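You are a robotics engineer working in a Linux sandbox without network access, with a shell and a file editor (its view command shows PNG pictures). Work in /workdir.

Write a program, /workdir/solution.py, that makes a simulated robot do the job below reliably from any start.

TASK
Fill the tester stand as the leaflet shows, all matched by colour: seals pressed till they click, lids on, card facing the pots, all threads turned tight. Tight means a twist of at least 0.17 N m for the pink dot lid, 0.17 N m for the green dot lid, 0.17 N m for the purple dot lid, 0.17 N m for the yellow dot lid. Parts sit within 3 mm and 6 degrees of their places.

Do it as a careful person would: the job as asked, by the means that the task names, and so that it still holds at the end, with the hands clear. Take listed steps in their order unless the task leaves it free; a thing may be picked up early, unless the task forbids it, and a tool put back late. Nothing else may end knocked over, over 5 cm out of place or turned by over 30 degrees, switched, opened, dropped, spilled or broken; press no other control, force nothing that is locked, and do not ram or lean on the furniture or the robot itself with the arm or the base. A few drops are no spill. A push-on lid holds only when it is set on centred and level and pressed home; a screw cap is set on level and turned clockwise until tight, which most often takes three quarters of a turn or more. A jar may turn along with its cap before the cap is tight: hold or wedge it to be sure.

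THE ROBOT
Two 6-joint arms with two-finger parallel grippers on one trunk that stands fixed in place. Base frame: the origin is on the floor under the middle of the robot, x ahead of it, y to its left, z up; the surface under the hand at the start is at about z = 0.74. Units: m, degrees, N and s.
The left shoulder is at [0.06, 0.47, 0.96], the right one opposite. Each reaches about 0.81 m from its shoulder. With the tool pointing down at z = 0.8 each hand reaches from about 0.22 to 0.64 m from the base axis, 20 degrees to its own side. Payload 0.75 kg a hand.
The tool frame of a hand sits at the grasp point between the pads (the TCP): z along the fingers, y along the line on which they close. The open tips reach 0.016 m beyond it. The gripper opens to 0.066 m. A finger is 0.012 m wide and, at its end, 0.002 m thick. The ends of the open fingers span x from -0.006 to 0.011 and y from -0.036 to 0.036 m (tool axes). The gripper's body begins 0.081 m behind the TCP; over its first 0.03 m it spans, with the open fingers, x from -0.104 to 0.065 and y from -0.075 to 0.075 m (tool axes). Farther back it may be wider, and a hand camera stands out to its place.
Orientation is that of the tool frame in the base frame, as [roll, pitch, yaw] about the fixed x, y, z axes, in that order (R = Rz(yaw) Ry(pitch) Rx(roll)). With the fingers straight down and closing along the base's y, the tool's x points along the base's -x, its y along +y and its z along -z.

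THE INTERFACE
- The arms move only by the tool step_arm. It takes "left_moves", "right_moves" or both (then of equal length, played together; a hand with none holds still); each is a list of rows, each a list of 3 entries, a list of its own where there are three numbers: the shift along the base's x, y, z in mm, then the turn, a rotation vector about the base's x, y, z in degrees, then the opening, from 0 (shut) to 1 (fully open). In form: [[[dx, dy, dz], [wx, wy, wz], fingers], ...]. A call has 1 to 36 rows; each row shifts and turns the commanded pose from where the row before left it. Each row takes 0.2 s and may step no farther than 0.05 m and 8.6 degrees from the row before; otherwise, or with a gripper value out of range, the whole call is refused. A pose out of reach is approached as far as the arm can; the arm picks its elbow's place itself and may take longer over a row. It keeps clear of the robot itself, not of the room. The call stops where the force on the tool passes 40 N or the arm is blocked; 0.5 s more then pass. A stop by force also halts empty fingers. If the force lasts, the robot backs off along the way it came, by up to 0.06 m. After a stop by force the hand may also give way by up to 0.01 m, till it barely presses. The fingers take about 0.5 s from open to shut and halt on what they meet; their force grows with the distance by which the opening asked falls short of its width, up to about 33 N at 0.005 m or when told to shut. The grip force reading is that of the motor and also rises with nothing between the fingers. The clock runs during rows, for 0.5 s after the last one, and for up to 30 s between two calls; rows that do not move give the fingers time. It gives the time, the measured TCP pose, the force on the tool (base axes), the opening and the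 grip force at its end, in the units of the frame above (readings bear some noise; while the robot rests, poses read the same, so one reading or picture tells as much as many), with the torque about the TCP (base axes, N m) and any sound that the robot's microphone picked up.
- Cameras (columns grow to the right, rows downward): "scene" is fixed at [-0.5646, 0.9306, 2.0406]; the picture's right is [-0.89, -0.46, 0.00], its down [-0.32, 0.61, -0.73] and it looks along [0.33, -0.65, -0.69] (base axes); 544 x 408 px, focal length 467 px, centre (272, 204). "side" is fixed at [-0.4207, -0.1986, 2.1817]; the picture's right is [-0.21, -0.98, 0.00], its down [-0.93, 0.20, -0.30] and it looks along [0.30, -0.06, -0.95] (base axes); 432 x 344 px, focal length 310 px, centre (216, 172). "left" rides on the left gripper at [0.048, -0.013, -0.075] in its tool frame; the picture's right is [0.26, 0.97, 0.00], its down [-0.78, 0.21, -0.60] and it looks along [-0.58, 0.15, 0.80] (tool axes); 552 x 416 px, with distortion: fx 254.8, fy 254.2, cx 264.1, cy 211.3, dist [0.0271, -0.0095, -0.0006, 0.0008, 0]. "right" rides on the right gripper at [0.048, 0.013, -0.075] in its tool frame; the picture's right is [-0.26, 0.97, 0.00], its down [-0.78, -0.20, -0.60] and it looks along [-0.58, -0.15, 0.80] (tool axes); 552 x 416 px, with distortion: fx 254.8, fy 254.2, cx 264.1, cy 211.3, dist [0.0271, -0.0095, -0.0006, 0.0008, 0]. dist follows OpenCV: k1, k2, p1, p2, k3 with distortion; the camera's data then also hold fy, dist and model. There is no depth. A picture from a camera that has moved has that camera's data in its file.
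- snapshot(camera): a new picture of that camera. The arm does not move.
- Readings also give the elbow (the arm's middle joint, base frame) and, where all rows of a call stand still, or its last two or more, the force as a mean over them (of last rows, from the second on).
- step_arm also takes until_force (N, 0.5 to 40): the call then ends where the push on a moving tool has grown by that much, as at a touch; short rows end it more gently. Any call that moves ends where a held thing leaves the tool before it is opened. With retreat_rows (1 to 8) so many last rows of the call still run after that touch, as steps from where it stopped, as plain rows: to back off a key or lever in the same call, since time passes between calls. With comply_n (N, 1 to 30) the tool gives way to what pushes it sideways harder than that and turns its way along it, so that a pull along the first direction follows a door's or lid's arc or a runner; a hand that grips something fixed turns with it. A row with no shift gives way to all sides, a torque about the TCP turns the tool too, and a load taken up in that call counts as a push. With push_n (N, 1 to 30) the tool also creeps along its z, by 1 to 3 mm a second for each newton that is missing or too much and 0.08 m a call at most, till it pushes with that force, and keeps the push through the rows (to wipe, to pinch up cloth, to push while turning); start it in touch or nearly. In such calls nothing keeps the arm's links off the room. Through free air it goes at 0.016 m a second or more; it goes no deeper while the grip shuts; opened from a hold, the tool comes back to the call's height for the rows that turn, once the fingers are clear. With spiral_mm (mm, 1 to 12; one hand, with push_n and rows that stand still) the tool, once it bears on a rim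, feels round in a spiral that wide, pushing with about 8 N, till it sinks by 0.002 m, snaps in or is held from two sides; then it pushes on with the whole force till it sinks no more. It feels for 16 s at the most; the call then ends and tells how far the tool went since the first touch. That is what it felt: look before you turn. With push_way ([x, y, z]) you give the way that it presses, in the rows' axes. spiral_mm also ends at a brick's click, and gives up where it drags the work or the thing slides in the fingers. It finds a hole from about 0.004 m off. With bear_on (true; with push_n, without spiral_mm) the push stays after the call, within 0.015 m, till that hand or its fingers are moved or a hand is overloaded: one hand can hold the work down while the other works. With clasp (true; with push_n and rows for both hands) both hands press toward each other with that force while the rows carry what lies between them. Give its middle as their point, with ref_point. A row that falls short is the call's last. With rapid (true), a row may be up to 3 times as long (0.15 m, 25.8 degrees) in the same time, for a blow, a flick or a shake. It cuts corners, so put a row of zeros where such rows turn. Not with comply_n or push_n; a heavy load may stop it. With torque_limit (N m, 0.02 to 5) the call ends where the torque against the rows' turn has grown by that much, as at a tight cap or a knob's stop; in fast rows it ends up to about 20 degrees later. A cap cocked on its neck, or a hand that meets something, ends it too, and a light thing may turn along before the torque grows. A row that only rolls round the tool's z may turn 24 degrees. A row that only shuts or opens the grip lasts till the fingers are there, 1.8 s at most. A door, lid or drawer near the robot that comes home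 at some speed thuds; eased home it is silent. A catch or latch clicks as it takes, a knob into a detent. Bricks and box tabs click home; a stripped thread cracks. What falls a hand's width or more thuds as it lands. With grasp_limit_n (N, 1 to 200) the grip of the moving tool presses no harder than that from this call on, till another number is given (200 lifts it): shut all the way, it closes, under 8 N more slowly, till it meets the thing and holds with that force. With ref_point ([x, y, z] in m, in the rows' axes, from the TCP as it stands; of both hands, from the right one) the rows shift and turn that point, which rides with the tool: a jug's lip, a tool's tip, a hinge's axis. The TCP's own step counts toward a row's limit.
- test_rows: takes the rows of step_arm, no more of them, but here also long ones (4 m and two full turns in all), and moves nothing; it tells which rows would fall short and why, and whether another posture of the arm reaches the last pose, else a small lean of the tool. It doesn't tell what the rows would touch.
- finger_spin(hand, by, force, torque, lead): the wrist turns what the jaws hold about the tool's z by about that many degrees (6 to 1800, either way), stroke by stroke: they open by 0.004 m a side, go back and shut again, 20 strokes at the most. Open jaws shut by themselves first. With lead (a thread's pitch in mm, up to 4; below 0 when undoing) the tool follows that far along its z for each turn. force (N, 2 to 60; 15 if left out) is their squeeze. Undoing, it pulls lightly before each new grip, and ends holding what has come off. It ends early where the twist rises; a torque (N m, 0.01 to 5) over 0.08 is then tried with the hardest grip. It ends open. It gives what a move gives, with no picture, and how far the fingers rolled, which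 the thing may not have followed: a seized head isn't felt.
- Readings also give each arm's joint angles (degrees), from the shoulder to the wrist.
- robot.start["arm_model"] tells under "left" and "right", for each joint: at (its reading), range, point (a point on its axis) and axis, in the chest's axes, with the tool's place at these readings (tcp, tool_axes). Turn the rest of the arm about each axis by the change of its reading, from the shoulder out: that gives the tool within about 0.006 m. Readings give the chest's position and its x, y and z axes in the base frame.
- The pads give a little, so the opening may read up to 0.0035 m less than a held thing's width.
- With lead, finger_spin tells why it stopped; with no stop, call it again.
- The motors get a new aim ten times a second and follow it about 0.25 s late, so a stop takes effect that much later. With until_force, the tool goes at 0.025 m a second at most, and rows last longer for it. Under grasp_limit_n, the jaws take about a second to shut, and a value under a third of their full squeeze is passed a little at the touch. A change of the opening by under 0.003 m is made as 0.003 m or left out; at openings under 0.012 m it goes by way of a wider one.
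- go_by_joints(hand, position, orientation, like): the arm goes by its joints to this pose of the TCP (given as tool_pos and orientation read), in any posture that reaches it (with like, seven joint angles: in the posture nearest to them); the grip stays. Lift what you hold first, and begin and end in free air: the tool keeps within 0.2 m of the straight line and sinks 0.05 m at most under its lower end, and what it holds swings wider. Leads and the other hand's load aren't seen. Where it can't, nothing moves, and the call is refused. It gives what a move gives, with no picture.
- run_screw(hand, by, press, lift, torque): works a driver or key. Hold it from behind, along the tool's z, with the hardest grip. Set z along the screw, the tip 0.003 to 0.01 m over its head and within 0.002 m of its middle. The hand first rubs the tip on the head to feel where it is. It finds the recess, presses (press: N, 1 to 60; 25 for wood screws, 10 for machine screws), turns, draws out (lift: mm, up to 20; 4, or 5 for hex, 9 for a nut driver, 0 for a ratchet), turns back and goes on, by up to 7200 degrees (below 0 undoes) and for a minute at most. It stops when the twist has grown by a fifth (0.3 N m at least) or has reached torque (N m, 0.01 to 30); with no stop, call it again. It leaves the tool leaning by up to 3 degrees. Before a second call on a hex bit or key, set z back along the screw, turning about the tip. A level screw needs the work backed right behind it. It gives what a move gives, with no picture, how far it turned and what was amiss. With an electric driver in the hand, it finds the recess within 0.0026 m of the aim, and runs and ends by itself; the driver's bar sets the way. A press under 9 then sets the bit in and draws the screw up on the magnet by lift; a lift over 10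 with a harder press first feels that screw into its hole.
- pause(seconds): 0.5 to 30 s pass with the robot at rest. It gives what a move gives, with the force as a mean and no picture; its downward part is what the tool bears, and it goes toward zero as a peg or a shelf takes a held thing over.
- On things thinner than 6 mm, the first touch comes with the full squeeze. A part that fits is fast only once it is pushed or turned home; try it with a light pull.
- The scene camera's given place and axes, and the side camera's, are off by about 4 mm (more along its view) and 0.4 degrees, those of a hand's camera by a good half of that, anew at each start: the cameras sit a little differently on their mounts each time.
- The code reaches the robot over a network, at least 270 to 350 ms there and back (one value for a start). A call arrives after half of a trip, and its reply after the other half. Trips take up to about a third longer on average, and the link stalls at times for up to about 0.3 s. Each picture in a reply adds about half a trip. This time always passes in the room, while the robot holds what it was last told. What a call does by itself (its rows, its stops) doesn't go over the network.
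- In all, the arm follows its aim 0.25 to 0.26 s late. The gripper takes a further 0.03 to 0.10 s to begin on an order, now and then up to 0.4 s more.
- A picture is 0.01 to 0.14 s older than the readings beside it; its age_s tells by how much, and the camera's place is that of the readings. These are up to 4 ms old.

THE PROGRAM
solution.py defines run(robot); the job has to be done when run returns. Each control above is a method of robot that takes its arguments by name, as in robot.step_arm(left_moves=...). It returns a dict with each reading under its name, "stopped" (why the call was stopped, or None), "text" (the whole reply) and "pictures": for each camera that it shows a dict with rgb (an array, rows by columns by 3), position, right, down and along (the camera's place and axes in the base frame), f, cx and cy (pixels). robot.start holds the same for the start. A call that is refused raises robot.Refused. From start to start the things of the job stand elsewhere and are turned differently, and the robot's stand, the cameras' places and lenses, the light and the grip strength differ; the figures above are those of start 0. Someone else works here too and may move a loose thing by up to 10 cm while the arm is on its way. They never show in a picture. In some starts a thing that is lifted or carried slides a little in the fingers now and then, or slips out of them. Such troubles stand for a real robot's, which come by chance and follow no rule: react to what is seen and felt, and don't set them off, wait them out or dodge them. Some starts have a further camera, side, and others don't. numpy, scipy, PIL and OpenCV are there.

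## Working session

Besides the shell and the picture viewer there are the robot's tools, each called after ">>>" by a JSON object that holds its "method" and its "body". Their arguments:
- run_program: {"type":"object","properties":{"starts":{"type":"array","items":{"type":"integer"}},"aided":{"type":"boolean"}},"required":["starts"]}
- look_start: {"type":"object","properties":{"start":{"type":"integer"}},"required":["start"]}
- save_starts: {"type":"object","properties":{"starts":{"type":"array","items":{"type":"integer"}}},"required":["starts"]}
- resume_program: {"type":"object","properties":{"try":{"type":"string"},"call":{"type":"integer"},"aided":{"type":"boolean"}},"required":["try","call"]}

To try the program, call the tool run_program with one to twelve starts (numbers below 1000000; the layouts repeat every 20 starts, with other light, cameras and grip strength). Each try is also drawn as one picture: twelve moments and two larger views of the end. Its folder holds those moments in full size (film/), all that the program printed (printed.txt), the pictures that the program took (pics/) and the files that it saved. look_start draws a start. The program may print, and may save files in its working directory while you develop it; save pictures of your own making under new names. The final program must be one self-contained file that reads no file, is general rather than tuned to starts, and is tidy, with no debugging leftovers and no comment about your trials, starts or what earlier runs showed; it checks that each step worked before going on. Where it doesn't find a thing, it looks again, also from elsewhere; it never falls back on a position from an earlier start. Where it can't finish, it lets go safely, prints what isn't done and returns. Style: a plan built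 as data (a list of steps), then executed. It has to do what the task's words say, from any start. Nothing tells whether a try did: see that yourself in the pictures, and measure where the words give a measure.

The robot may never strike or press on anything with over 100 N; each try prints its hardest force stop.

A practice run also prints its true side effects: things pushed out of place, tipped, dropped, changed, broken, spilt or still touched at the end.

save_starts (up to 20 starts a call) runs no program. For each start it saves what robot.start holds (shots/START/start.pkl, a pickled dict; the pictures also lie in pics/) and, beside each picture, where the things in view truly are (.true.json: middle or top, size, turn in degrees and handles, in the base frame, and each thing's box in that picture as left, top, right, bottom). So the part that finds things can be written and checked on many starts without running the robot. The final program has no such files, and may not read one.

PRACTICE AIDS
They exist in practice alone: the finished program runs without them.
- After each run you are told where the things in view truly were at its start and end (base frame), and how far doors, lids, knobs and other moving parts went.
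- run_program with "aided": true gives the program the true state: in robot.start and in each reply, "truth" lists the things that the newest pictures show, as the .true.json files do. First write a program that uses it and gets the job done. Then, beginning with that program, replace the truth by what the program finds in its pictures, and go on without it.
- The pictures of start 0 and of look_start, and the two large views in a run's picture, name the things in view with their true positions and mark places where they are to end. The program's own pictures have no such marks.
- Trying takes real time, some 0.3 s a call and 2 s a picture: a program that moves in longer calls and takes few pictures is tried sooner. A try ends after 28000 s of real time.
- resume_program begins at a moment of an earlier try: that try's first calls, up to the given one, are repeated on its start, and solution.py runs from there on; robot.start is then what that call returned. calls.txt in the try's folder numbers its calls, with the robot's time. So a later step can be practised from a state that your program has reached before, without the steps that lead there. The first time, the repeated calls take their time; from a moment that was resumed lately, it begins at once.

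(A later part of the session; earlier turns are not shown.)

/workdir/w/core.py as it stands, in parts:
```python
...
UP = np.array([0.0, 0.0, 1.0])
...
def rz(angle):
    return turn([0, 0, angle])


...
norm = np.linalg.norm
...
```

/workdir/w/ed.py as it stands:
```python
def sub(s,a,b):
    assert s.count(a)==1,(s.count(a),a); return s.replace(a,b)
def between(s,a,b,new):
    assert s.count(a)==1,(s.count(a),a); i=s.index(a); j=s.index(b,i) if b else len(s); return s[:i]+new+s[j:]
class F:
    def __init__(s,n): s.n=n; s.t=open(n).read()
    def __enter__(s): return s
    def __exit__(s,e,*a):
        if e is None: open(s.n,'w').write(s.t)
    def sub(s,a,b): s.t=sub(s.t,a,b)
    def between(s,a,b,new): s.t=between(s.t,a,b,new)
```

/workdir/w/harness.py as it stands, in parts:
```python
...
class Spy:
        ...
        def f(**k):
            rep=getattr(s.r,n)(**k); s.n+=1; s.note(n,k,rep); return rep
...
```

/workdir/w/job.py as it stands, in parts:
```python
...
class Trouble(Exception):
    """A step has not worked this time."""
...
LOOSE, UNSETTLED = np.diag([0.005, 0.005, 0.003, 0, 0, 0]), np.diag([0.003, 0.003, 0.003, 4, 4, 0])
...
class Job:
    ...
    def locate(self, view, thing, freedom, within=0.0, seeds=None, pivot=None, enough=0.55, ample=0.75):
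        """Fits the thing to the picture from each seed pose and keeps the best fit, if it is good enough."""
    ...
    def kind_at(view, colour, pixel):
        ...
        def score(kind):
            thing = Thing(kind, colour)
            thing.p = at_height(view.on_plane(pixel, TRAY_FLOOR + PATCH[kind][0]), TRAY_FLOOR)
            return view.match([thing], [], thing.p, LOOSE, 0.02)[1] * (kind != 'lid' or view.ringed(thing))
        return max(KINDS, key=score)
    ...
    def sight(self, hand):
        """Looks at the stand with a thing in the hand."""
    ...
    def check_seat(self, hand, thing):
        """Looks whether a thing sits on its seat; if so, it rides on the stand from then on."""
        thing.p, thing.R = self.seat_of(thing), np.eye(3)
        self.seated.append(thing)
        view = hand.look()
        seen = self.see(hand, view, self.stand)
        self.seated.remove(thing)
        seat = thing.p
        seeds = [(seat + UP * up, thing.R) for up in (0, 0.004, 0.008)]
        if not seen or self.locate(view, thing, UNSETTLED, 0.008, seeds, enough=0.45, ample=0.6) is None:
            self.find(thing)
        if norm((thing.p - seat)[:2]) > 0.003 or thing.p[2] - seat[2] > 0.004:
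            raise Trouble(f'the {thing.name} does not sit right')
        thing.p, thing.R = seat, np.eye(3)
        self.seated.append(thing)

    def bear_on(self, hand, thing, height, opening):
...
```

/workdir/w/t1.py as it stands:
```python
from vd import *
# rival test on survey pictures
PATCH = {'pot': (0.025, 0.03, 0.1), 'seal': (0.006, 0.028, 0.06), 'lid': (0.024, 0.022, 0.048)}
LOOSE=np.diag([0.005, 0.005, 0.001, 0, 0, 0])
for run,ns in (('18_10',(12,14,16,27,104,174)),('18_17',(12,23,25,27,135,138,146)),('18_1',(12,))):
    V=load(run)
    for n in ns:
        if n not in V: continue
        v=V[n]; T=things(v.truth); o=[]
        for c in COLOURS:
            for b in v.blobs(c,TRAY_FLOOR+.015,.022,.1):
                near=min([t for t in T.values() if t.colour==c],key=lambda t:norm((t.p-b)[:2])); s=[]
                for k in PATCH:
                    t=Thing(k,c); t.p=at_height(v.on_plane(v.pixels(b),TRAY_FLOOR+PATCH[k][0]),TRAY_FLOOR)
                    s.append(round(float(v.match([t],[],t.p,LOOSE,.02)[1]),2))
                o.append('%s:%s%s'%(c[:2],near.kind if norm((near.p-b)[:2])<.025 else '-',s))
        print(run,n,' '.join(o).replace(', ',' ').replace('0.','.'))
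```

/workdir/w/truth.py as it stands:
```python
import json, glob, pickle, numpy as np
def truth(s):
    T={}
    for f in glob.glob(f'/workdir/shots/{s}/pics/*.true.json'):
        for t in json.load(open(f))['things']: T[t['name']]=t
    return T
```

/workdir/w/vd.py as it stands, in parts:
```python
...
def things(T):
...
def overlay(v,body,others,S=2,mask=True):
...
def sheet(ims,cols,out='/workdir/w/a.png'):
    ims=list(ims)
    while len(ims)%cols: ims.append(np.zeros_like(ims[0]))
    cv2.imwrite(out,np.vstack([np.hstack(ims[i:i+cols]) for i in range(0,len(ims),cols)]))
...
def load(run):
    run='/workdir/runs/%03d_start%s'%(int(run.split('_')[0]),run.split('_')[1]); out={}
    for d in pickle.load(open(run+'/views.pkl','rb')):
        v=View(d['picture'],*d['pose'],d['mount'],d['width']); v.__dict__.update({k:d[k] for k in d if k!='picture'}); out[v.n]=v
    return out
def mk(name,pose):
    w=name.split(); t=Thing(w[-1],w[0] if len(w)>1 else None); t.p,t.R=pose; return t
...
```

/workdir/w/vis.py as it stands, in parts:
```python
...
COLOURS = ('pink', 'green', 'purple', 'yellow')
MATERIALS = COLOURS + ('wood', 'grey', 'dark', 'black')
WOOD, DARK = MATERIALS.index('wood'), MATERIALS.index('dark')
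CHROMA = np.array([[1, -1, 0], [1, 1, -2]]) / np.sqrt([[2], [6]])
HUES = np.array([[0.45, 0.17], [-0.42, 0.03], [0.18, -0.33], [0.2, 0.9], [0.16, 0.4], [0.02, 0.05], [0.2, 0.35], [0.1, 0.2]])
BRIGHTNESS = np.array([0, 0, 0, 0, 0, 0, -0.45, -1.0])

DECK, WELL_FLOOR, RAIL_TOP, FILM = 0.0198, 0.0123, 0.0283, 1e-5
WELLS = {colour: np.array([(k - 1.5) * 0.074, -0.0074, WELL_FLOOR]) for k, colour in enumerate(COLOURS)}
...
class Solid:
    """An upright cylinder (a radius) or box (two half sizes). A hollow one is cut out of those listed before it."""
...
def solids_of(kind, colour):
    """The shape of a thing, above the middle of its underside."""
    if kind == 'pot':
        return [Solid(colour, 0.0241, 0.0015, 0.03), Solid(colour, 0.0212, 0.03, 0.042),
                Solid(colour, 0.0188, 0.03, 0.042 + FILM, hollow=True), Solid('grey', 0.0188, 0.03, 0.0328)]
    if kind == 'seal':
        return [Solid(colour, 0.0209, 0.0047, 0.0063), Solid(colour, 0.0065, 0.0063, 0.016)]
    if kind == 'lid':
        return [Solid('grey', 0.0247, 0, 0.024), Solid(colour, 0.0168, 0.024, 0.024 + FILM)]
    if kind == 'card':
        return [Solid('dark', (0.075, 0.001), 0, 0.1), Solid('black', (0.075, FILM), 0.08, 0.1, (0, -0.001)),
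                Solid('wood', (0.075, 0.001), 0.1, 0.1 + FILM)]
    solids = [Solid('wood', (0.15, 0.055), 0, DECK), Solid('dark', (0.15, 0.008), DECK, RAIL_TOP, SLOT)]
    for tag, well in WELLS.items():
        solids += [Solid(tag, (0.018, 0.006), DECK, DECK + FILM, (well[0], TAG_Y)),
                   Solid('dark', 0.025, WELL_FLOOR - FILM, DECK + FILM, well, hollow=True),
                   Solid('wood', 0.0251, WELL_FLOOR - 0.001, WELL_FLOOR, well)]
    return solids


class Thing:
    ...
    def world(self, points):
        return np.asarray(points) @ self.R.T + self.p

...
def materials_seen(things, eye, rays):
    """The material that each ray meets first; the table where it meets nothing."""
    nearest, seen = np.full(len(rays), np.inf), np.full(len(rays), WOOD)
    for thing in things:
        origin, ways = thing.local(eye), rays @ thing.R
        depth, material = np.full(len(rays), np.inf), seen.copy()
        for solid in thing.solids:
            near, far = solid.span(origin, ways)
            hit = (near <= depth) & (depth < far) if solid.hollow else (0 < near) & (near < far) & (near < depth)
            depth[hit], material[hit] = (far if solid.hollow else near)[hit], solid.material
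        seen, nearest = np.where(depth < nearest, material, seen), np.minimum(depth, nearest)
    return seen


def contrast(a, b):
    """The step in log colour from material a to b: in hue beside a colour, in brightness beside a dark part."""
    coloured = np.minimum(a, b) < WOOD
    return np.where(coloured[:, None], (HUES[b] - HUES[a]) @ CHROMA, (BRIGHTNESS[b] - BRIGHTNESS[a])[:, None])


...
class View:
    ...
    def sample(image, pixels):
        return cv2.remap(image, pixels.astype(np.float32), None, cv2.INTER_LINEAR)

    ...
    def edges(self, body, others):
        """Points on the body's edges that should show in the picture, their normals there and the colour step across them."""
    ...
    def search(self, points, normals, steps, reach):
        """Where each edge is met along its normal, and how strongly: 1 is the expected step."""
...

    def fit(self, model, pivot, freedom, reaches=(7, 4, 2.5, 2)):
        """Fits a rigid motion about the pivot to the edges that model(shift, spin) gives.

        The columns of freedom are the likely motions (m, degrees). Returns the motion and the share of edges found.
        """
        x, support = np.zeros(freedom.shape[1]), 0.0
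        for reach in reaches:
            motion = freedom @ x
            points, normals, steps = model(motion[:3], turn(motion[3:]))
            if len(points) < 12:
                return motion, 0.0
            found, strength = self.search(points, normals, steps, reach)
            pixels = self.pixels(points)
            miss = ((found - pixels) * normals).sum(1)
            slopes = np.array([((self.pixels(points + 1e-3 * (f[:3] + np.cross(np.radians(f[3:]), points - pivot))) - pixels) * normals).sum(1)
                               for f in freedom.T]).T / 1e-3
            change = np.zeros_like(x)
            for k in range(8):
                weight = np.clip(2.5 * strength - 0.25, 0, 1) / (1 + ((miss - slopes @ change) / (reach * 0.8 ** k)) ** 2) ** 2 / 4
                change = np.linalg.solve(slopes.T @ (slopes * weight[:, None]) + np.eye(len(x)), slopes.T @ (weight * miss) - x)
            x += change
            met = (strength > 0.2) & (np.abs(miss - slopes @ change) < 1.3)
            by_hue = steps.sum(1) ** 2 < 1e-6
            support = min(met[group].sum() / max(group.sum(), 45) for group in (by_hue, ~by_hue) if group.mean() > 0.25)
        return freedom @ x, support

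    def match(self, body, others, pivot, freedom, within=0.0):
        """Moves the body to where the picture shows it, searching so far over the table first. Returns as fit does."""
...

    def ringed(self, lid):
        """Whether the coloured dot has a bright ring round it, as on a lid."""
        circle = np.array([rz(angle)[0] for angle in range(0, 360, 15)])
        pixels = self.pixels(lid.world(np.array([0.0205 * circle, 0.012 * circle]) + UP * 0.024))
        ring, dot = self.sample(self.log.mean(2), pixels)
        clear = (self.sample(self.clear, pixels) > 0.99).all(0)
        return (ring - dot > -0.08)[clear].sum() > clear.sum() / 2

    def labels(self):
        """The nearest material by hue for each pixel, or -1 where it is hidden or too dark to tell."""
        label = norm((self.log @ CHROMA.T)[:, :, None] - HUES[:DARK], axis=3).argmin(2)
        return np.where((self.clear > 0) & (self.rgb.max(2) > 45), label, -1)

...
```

```bash
cd /workdir/w; python - <<'E'
from ed import *
with F('vis.py') as f:
    f.between("MATERIALS = ","CHROMA","""MATERIALS = COLOURS + ('wood', 'grey', 'dark', 'black', 'ground', 'vague')
WOOD, GREY, DARK, _, GROUND, VAGUE = range(len(COLOURS), len(MATERIALS))
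""")
    f.between("HUES = ","\nDECK","""HUES = np.array([[0.45, 0.17], [-0.42, 0.03], [0.18, -0.33], [0.2, 0.9],
                 [0.16, 0.4], [0.02, 0.05], [0.2, 0.35], [0.1, 0.2], [0.06, 0.17], [0, 0]])
BRIGHTNESS = np.array([0, 0, 0, 0, 0, 0, -0.45, -1.0, 0, 0])
""")
    f.sub("""[Solid(colour, 0.0241, 0.0015, 0.03), Solid(colour, 0.0212, 0.03, 0.042),""","""[Solid(colour, 0.0241, 0.013, 0.03), Solid(colour, 0.0212, 0.03, 0.042), Solid('vague', 0.0241, 0, 0.013),""")
    f.sub("""meets first; the table where it meets nothing""","""meets first; table or tray where it meets nothing""")
    f.sub("np.full(len(rays), WOOD)","np.full(len(rays), GROUND)")
    f.sub("""    return np.where(coloured[:, None], (HUES[b] - HUES[a]) @ CHROMA, (BRIGHTNESS[b] - BRIGHTNESS[a])[:, None])""",
"""    steps = np.where(coloured[:, None], (HUES[b] - HUES[a]) @ CHROMA, (BRIGHTNESS[b] - BRIGHTNESS[a])[:, None])
    return steps * (np.maximum(a, b) < VAGUE)[:, None]""")
    f.between("    def ringed(","    def labels(","""    def rings(self, centre, *radii):
        \"\"\"The log colours along level circles, as far as all of them are in sight.\"\"\"
        circle = np.array([rz(angle)[0] for angle in range(0, 360, 15)])
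        pixels = self.pixels(centre + np.multiply.outer(radii, circle))
        return self.sample(self.log, pixels)[:, (self.sample(self.clear, pixels) > 0.99).all(0)]

    def shows_lid(self, lid):
        \"\"\"Whether the coloured dot has a bright ring round it.\"\"\"
        ring, dot = self.rings(lid.world(UP * 0.024), 0.0205, 0.012).mean(2)
        return (ring - dot > -0.08).sum() > len(ring) / 2

    def shows_seal(self, seal):
        \"\"\"Whether the seal's colour covers the soap in the pot.\"\"\"
        hue = HUES[MATERIALS.index(seal.colour)] - HUES[GREY]
        strength = (self.rings(seal.world(UP * 0.005), 0.008, 0.012, 0.016) @ CHROMA.T - HUES[GREY]) @ hue / (hue @ hue)
        return (strength > 0.45).sum() > 0.85 * max(strength.size, 36)

""")
with F('job.py') as f:
    f.sub("view.ringed(thing)","view.shows_lid(thing)")
    f.between("        seat = thing.p\n","        thing.p, thing.R = seat, np.eye(3)","""        seat = thing.p
        if thing.kind == 'seal':
            seen = seen and view.shows_seal(thing)
        else:
            seeds = [(seat + UP * up, thing.R) for up in (0, 0.004, 0.008)]
            seen = seen and self.locate(view, thing, UNSETTLED, 0.008, seeds, enough=0.45, ample=0.6) is not None
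        if not seen or norm((thing.p - seat)[:2]) > 0.003 or thing.p[2] - seat[2] > 0.004:
            raise Trouble(f'the {thing.name} does not sit right')
""")
E
cat > t5.py <<'E'
from vd import *
import collections
LOOSE=np.diag([0.005, 0.005, 0.003, 0, 0, 0]); S=collections.defaultdict(list)
for run in sys.argv[1:]:
    for n,v in load(run).items():
        for name,st,en,body,eye in v.fits[:1]:
            if name in('stand','card') or name not in st or abs(st[name][0][2]-.744)>.006 or (v.width<.02 or .045<v.width<.052): continue
            T=things(v.truth); 
            if T[name].p[2]>.75: continue
            v.eye,v.axes=eye; t=mk(name,st[name]); s=v.match([t],[mk(k,p) for k,p in st.items() if k!=name],t.p,LOOSE,.02)[1]
            S[name].append(round(float(s),2))
            if s<.7: print(run,n,name,s,(t.p-T[name].p)*1e3)
for k in sorted(S): print(k,sorted(S[k])[:12])
E
python t5.py 20_10 20_17 20_1 20_7 18_1 18_10 18_17
```

```text
20_10 72 green pot 0.029850746268656716 [-58.2702   5.9355  -0.2834]
20_1 188 green seal 0.640625 [ 3.4782 -5.6189  2.5549]
20_1 196 green seal 0.6923076923076923 [ 4.259  -5.2268  1.7352]
20_1 204 green seal 0.49230769230769234 [ 2.7458 -4.8637  1.7899]
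20_1 212 green seal 0.5384615384615384 [ 3.6109 -5.2873  2.3626]
18_17 135 yellow seal 0.0 [ 0.3676 -0.7669  0.8257]
18_17 138 yellow seal 0.0 [ 0.3676 -0.7669  0.8257]
18_17 143 yellow seal 0.23943661971830985 [-156.2968  126.7558   -0.0631]
18_17 146 yellow seal 0.6222222222222222 [-132.5465  126.7192    0.1375]
green pot [0.03, 0.77, 0.81, 0.81, 0.86]
green seal [0.49, 0.54, 0.64, 0.69, 0.88, 0.97, 0.97, 0.98, 0.98, 0.99]
pink lid [1.0, 1.0]
pink pot [0.89, 0.91, 0.92, 0.94, 0.94, 0.96, 0.97]
pink seal [0.93, 0.95, 0.97, 0.98, 0.98, 0.98, 1.0]
purple pot [0.9, 0.9, 0.92, 0.92]
yellow lid [1.0, 1.0]
yellow pot [0.89, 0.9, 0.91, 0.91, 0.93, 0.98, 0.98]
yellow seal [0.0, 0.0, 0.24, 0.62, 0.92, 0.98]
```

```bash
cd /workdir/w; cat > t6.py <<'E'
from vd import *
LOOSE=np.diag([0.005, 0.005, 0.003, 0, 0, 0]); v=load('20_1')[204]; name,st,en,body,eye=v.fits[0]; t=mk(name,st[name]); print(v.match([t],[],t.p,LOOSE,.02))
P,N,St=v.edges([t],[]); f,s=v.search(P,N,St,3); print(s.round(2)[::3]); print(((f-v.pixels(P))*N).sum(1).round(1)[::3])
c=v.pixels(t.world(UP*.006)); print(v.picture['rgb'][int(c[1]),int(c[0])-50:int(c[0])-32:2]); print(v.rings(t.world(UP*.006),.017,.025).mean(1)@CHROMA.T)
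sheet([overlay(v,[t],[],4)[int(c[1]*4)-240:int(c[1]*4)+240,int(c[0]*4)-300:int(c[0]*4)+300]],1)
E
python t6.py
```

```text
(array([-0.0007,  0.0005,  0.0014,  0.    ,  0.    ,  0.    ]), np.float64(0.49230769230769234))
[0.35 0.43 0.44 0.48 0.46 0.42 0.37 0.35 0.35 0.34 0.39 0.3  0.31 0.42 0.42 0.4  0.36 0.33 0.35 0.   0.34 0.29]
[ 0.5  0.6  0.3  0.1 -1.3  0.6  0.6  0.2  2.7  3.3  1.5  0.8  1.8  0.4  0.5  0.8  0.1  3.4  3.3 -3.   2.1  1.6]
[[41 45 48]
 [42 44 46]
 [40 44 45]
 [32 38 40]
 [53 88 72]
 [46 91 68]
 [42 88 65]
 [47 92 68]
 [46 92 69]]
[[-0.3818 -0.0294]
 [-0.0313 -0.044 ]]
```

View /workdir/w/a.png

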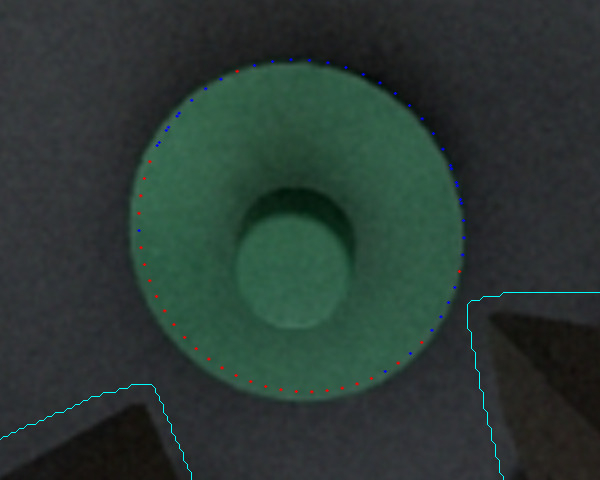

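```bash
cd /workdir/w; python - <<'E'
from ed import *
with F('vis.py') as f:
    f.sub("reaches=(7, 4, 2.5, 2)","reaches=(7, 4, 3, 3)")
    f.sub("""            change = np.zeros_like(x)
""","""            change, tolerance = np.zeros_like(x), np.clip(0.001 * self.K[0, 0] / norm(points - self.eye, axis=1), 1.3, 2.2)
""")
    f.sub("/ (reach * 0.8 ** k)) ** 2) ** 2 / 4","/ np.maximum(reach * 0.8 ** k, tolerance)) ** 2) ** 2 / 4")
    f.sub("(np.abs(miss - slopes @ change) < 1.3)","(np.abs(miss - slopes @ change) < tolerance)")
E
python t5.py 20_10 20_17 20_1 20_7 18_1 18_10 | tail -12; sed -i 's/^LOOSE=.*/LOOSE=np.diag([0.005, 0.005, 0.003, 0, 0, 0])/; s/,.02)\[1\]),2))/,.02)[1]*(k!="lid" or v.shows_lid(t))),2))/' t1.py; python t1.py | tr ' ' '\n' | tr -d '\n' | sed 's/\]/]\n/g' | head -0; python t1.py | cut -c1-260 | sed 's/0\./\./g' | head -14
```

```text
20_10 72 green pot 0.03731343283582089 [-58.2708   5.9481  -0.276 ]
green pot [0.04, 0.8, 0.85, 0.87, 0.87]
green seal [0.94, 1.0, 1.0, 1.0, 1.0, 1.0, 1.0, 1.0, 1.0, 1.0]
pink lid [1.0, 1.0]
pink pot [0.94, 0.94, 0.97, 0.98, 0.98, 0.98]
pink seal [0.97, 1.0, 1.0, 1.0, 1.0, 1.0]
purple pot [0.91, 0.93, 0.93, 0.95]
yellow lid [1.0, 1.0]
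yellow pot [0.91, 0.92, 0.95, 0.96, 0.99, 1.0]
yellow seal [0.94, 1.0]
18_10 12 pi:pot[.93 .36 .0] pi:-[.45 .67 .59] pi:-[.39 .44 .62] gr:pot[.85 .59 .42] pu:pot[1.0 .38 .0] ye:pot[.56 .36 .27] ye:-[.21 .24 .33]
18_10 14 pi:pot[.9 .35 .0] pi:-[.49 .72 .69] pi:-[.41 .41 .6] gr:pot[.99 .56 .42] pu:pot[1.0 .35 .0] ye:pot[.57 .3 .23] ye:-[.22 .26 .38]
18_10 16 pi:pot[1.0 .48 .37] pi:-[.18 .35 .55] pi:-[.35 .48 .61] pi:-[.46 .76 .58] gr:pot[.72 .37 .0] gr:-[.19 .3 .33] pu:pot[1.0 .35 .36] pu:-[.34 .41 .34] ye:pot[.89 .33 .0]
18_10 27 pi:lid[.12 .34 1.0] pi:seal[.1 1.0 .0] gr:seal[.12 1.0 .0] gr:lid[.11 .35 1.0] pu:lid[.49 .58 1.0] pu:seal[.31 .76 .0] ye:seal[.08 1.0 .0] ye:lid[.06 .34 1.0]
18_10 104 pi:seal[.1 1.0 .0] pi:-[.22 .43 .43] gr:lid[.16 1.0 1.0] pu:seal[.02 .33 .0] pu:-[.49 .7 .65]
18_10 174 pi:lid[.07 1.0 1.0] gr:-[.14 .61 1.0] gr:-[.58 .57 .53] pu:lid[.06 .31 .0] pu:-[.49 .59 .76] ye:lid[.1 .82 1.0]
18_17 12 pi:pot[1.0 .56 .55] pi:-[.15 .32 .41] pi:-[.27 .64 .58] gr:pot[1.0 .38 .37] gr:-[.24 .42 .67] pu:pot[.99 .67 .47] ye:pot[.99 .59 .36]
18_17 23 pi:lid[.13 .37 1.0] pi:seal[.16 1.0 .0] gr:lid[.15 .45 1.0] pu:lid[.08 .35 1.0] pu:seal[.15 1.0 .0] ye:seal[.17 1.0 .0] ye:lid[.13 .42 1.0]
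18_17 25 pi:lid[.11 .36 1.0] pi:seal[.16 1.0 .0] gr:lid[.16 .43 1.0] pu:lid[.1 .32 1.0] pu:seal[.16 1.0 .0] ye:seal[.18 1.0 .0] ye:lid[.13 .41 1.0]
18_17 27 pi:lid[.23 .6 1.0] pi:seal[.25 1.0 .0] pi:-[.13 .65 .53] gr:seal[.12 1.0 .0] pu:lid[.1 .35 1.0] pu:seal[.13 1.0 .0] pu:pot[.67 .4 .71] ye:seal[.21 1.0 .0] ye:-[.19 .45 .57]
18_17 135 pi:lid[.19 1.0 1.0] gr:seal[.12 .53 .0] pu:seal[.11 .71 .0] ye:seal[.09 .89 .0] ye:lid[.13 .5 1.0]
18_17 138 pi:lid[.15 .34 1.0] gr:seal[.24 1.0 .0] gr:lid[.24 .53 1.0] pu:lid[.16 .34 1.0] pu:-[.15 .26 .18] pu:seal[.13 1.0 .0] ye:-[.17 .21 .26] ye:pot[.94 .41 .38] ye:seal[.15 1.0 .0] ye:lid[.09 .35 1.0]
18_17 146 pi:lid[.12 .36 1.0] pi:pot[.6 .38 .67] gr:seal[.16 1.0 .0] gr:lid[.14 .42 1.0] gr:pot[.42 .29 .0] pu:lid[.08 .33 1.0] pu:-[.5 .4 .48] pu:seal[.44 .78 .0] pu:pot[.99 .42 .45] pu:-[.33 .57 .64] ye:-[.15 .27 .37] ye:pot[.81 .47 .39] ye:seal[.22 .99 .0] 
18_1 12 pi:pot[1.0 .47 .38] pi:-[.37 .68 .53] gr:pot[.89 .35 .0] pu:pot[1.0 .37 .35] ye:pot[.96 .39 .0] ye:-[.15 .29 .33]
```

```bash
cd /workdir/w; ls; wc -l core.py arm.py vis.py job.py harness.py e12.py; cat core.py arm.py
```

```text
a.png
arm.py
b.png
ba.py
ba2.py
ba3.pkl
base.py
c.png
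cfg.py
core.py
dev.py
devfit.py
e1.py
e10.py
e11.py
e12.py
e2.py
e3.py
e3h.py
e4.py
e5.py
e6.py
e7.py
e8.py
e9.py
ed.py
fing.pkl
fing.py
fing2.py
fing3.py
fit.py
harness.py
job.py
job_v1.py
kin.py
lag.py
lay.py
left0.png
left1.png
lg.py
lib.py
mask_left.png
mask_right.png
mk.sh
mont.py
plot.py
right0.png
right1.png
s1.py
s2.py
scene0.png
scene1.png
sv.py
t.py
t1.py
t2.py
t3.py
t4.py
t5.py
t6.py
truth.py
vd.py
vis.py
vis_v1.py
vt.py
   72 core.py
   88 arm.py
  298 vis.py
  691 job.py
   95 harness.py
   20 e12.py
 1264 total
import itertools

import numpy as np
import cv2
from scipy.optimize import least_squares
from scipy.spatial.transform import Rotation

DOWN = np.diag([-1.0, 1.0, -1.0])
UP = np.array([0.0, 0.0, 1.0])
SHOULDER = {'left': np.array([0.06, 0.47, 0.96]), 'right': np.array([0.06, -0.47, 0.96])}
UPPER_ARM, FOREARM, HAND = np.array([0.06, 0.0, 0.3]), 0.3, 0.2
JOINT_STIFFNESS = np.radians([43, 265, 227, 10, 37, 10.4])


def turn(vector):
    return Rotation.from_rotvec(vector, degrees=True).as_matrix()


def rz(angle):
    return turn([0, 0, angle])


def ry(angle):
    return turn([0, angle, 0])


def rotvec(R):
    return Rotation.from_matrix(R).as_rotvec(degrees=True)


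def wrap(angle, period=360.0):
    return (angle + period / 2) % period - period / 2


def bearing(v):
    return np.degrees(np.arctan2(v[1], v[0]))


def at_height(p, z):
    return np.array([p[0], p[1], z])


norm = np.linalg.norm


def forward(hand, q):
    """Tool position, tool axes and Jacobian (per degree) at the joint angles q."""
    R0 = rz(q[0])
    R1 = R0 @ ry(q[1])
    R2 = R1 @ ry(q[2])
    R3 = R2 @ rz(q[3])
    R4 = R3 @ ry(q[4])
    R5 = R4 @ rz(q[5])
    base = SHOULDER[hand]
    elbow = base + R1 @ UPPER_ARM
    wrist = elbow + R2[:, 2] * FOREARM
    p = wrist + R5[:, 2] * HAND
    axes = [(base, R0[:, 2]), (base, R0[:, 1]), (elbow, R1[:, 1]), (elbow, R2[:, 2]), (wrist, R3[:, 1]), (wrist, R4[:, 2])]
    J = np.array([np.r_[np.cross(a, p - o), a] for o, a in axes]).T * np.pi / 180
    return p, R5, J


def inverse(hand, p, R):
    w = p - HAND * R[:, 2] - SHOULDER[hand]
    upper = norm(UPPER_ARM)
    d = min(norm(w), upper + FOREARM - 1e-4)
    line = np.degrees(np.arctan2(np.hypot(w[0], w[1]), w[2]))
    shoulder = line - np.degrees(np.arccos((upper ** 2 + d * d - FOREARM ** 2) / (2 * upper * d)) + np.arctan2(UPPER_ARM[0], UPPER_ARM[2]))
    forearm = line + np.degrees(np.arccos((FOREARM ** 2 + d * d - upper ** 2) / (2 * FOREARM * d)))
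    M = (rz(bearing(w)) @ ry(forearm)).T @ R
    return np.array([bearing(w), shoulder, forearm - shoulder, bearing(M[:2, 2]),
                     np.degrees(np.arccos(np.clip(M[2, 2], -1, 1))), bearing([-M[2, 0], M[2, 1]])])


class Arm:
    """One arm, in the poses that its motors read. Aims lead the wanted joint angles by sag, friction and load."""

    def __init__(self, robot, hand):
        self.robot, self.hand = robot, hand
        self.bias, self.way, self.push = np.zeros((2, 6)), np.zeros(6), np.zeros(3)
        self.sounds = ''
        self.read(robot.start)
        self.opening = min(self.width / 0.066, 1.0)
        self.command = None

    def read(self, reply):
        hand = self.hand
        self.stopped = reply.get('stopped')
        self.p = np.array(reply[hand + '_tool_pos'])
        q = np.array(reply[hand + '_joint angles'])[[0, 1, 3, 4, 5, 6]]
        q *= [-1, 1, 1, -1, 1, -1] if hand == 'left' else 1
        p, _, J = forward(hand, q)
        self.q = q + np.linalg.pinv(J[:3]) @ (self.p - p)
        self.R = forward(hand, self.q)[1]
        self.width = reply[hand + '_gripper_width']
        self.sounds += reply.get('heard') or ''
        self.force, self.twist = norm(reply[hand + '_wrist_force']), abs(reply[hand + '_torque'][2])

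    def start_at(self, p, R):
        """Goes to a free pose by the joints, after which the commanded pose is known."""
        angles = Rotation.from_matrix(R).as_euler('xyz', degrees=True)
        self.read(self.robot.go_by_joints(hand=self.hand, position=[float(v) for v in p], orientation=angles.tolist()))
        self.command = (np.array(p, float), R)

    def aim(self, q, way=0.0, push=(0, 0, 0)):
        p, _, J = forward(self.hand, q)
        out = norm((p - SHOULDER[self.hand])[:2])
        sag = np.array([0, -2.2 * out, -0.6, 0, 0, 0])
        friction = np.array([0.22, 0.2 + out, 0.45, 0.1, 0.11, 0.25]) * way
        bias = (self.bias[0] * (1 - way) + self.bias[1] * (1 + way)) / 2
        return forward(self.hand, q + sag + friction + bias + np.degrees(J[:3].T @ push) / JOINT_STIFFNESS)[:2]

    def play(self, path, push=None, opening=None, still=0, learn=True, **options):
        """Runs a list of joint poses, a row each, while the push on the work changes evenly to the given force."""
        push = self.push if push is None else np.array(push, float)
        self.opening = self.opening if opening is None else opening
        poses, last, way = [], self.q, np.zeros(6)
        for k, q in enumerate(path, 1):
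            moving = np.abs(q - last) > 0.03
            way, last = np.where(moving, np.sign(q - last), way), np.where(moving, q, last)
            poses.append(self.aim(q, np.where(way, way, 0.6 * self.way), self.push + (push - self.push) * k / len(path)))
        self.way, self.push = np.where(way, way, self.way), push
        rows = []
        for p, R in poses + poses[-1:] * still:
            shift, spin = p - self.command[0], rotvec(R @ self.command[1].T)
            rolling = norm(shift) < 1e-6 and norm(np.cross(spin, R[:, 2])) < 1e-3
            parts = int(max(norm(shift) / 0.049, norm(spin) / (23.5 if rolling else 8.5))) + 1
            rows += [[(1000 * shift / parts).tolist(), (spin / parts).tolist(), float(self.opening)]] * parts
            self.command = (p, R)
        for first in range(0, len(rows), 36):
            reply = self.robot.step_arm(**{self.hand + '_moves': rows[first:first + 36]}, **options)
            self.read(reply)
            if reply['stopped'] or 'short by' in reply['text']:
                self.command, self.push = self.aim(self.q), np.zeros(3)
                return False
        if learn and not push.any():
            self.bias = np.clip(self.bias + 0.8 * (way == [[-1], [1]]) * (path[-1] - self.q), -0.7, 0.7)
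        return True

    def move(self, p, R, step=0.04, **options):
        """Moves along a straight line; the wrist rolls the way that its range allows."""
        goal = inverse(self.hand, p, R)
        count = int(max(norm(p - self.p) / step, abs(goal[5] - self.q[5] - goal[0] + self.q[0]) / 7.5, norm(rotvec(R @ self.R.T)) / 7.5)) + 1
        path = [inverse(self.hand, self.p + (p - self.p) * t, forward(self.hand, self.q + (goal - self.q) * t)[1])
                for t in np.arange(1, count + 1) / count]
        return self.play(path, **options)

    def trim(self, poses, joints, **options):
        """Small moves by few joints, which the friction upsets least."""
        weight = np.array([1, 1, 1 in joints, 0.002, 0.002, 0.05])
        J = forward(self.hand, self.q)[2] * weight[:, None] * np.isin(range(6), joints)
        changes = [np.linalg.pinv(J) @ (np.r_[p - self.p, np.radians(rotvec(R @ self.R.T))] * weight) for p, R in poses]
        return self.play([self.q + change * (np.abs(change) > 0.06) for change in changes], **options)

    def grip(self, opening, still=4, **options):
        self.opening = opening
        self.read(self.robot.step_arm(**{self.hand + '_moves': [[[0, 0, 0], [0, 0, 0], float(opening)]] * still}, **options))
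        if self.stopped:
            self.command, self.push = self.aim(self.q), np.zeros(3)
        return self.width
```

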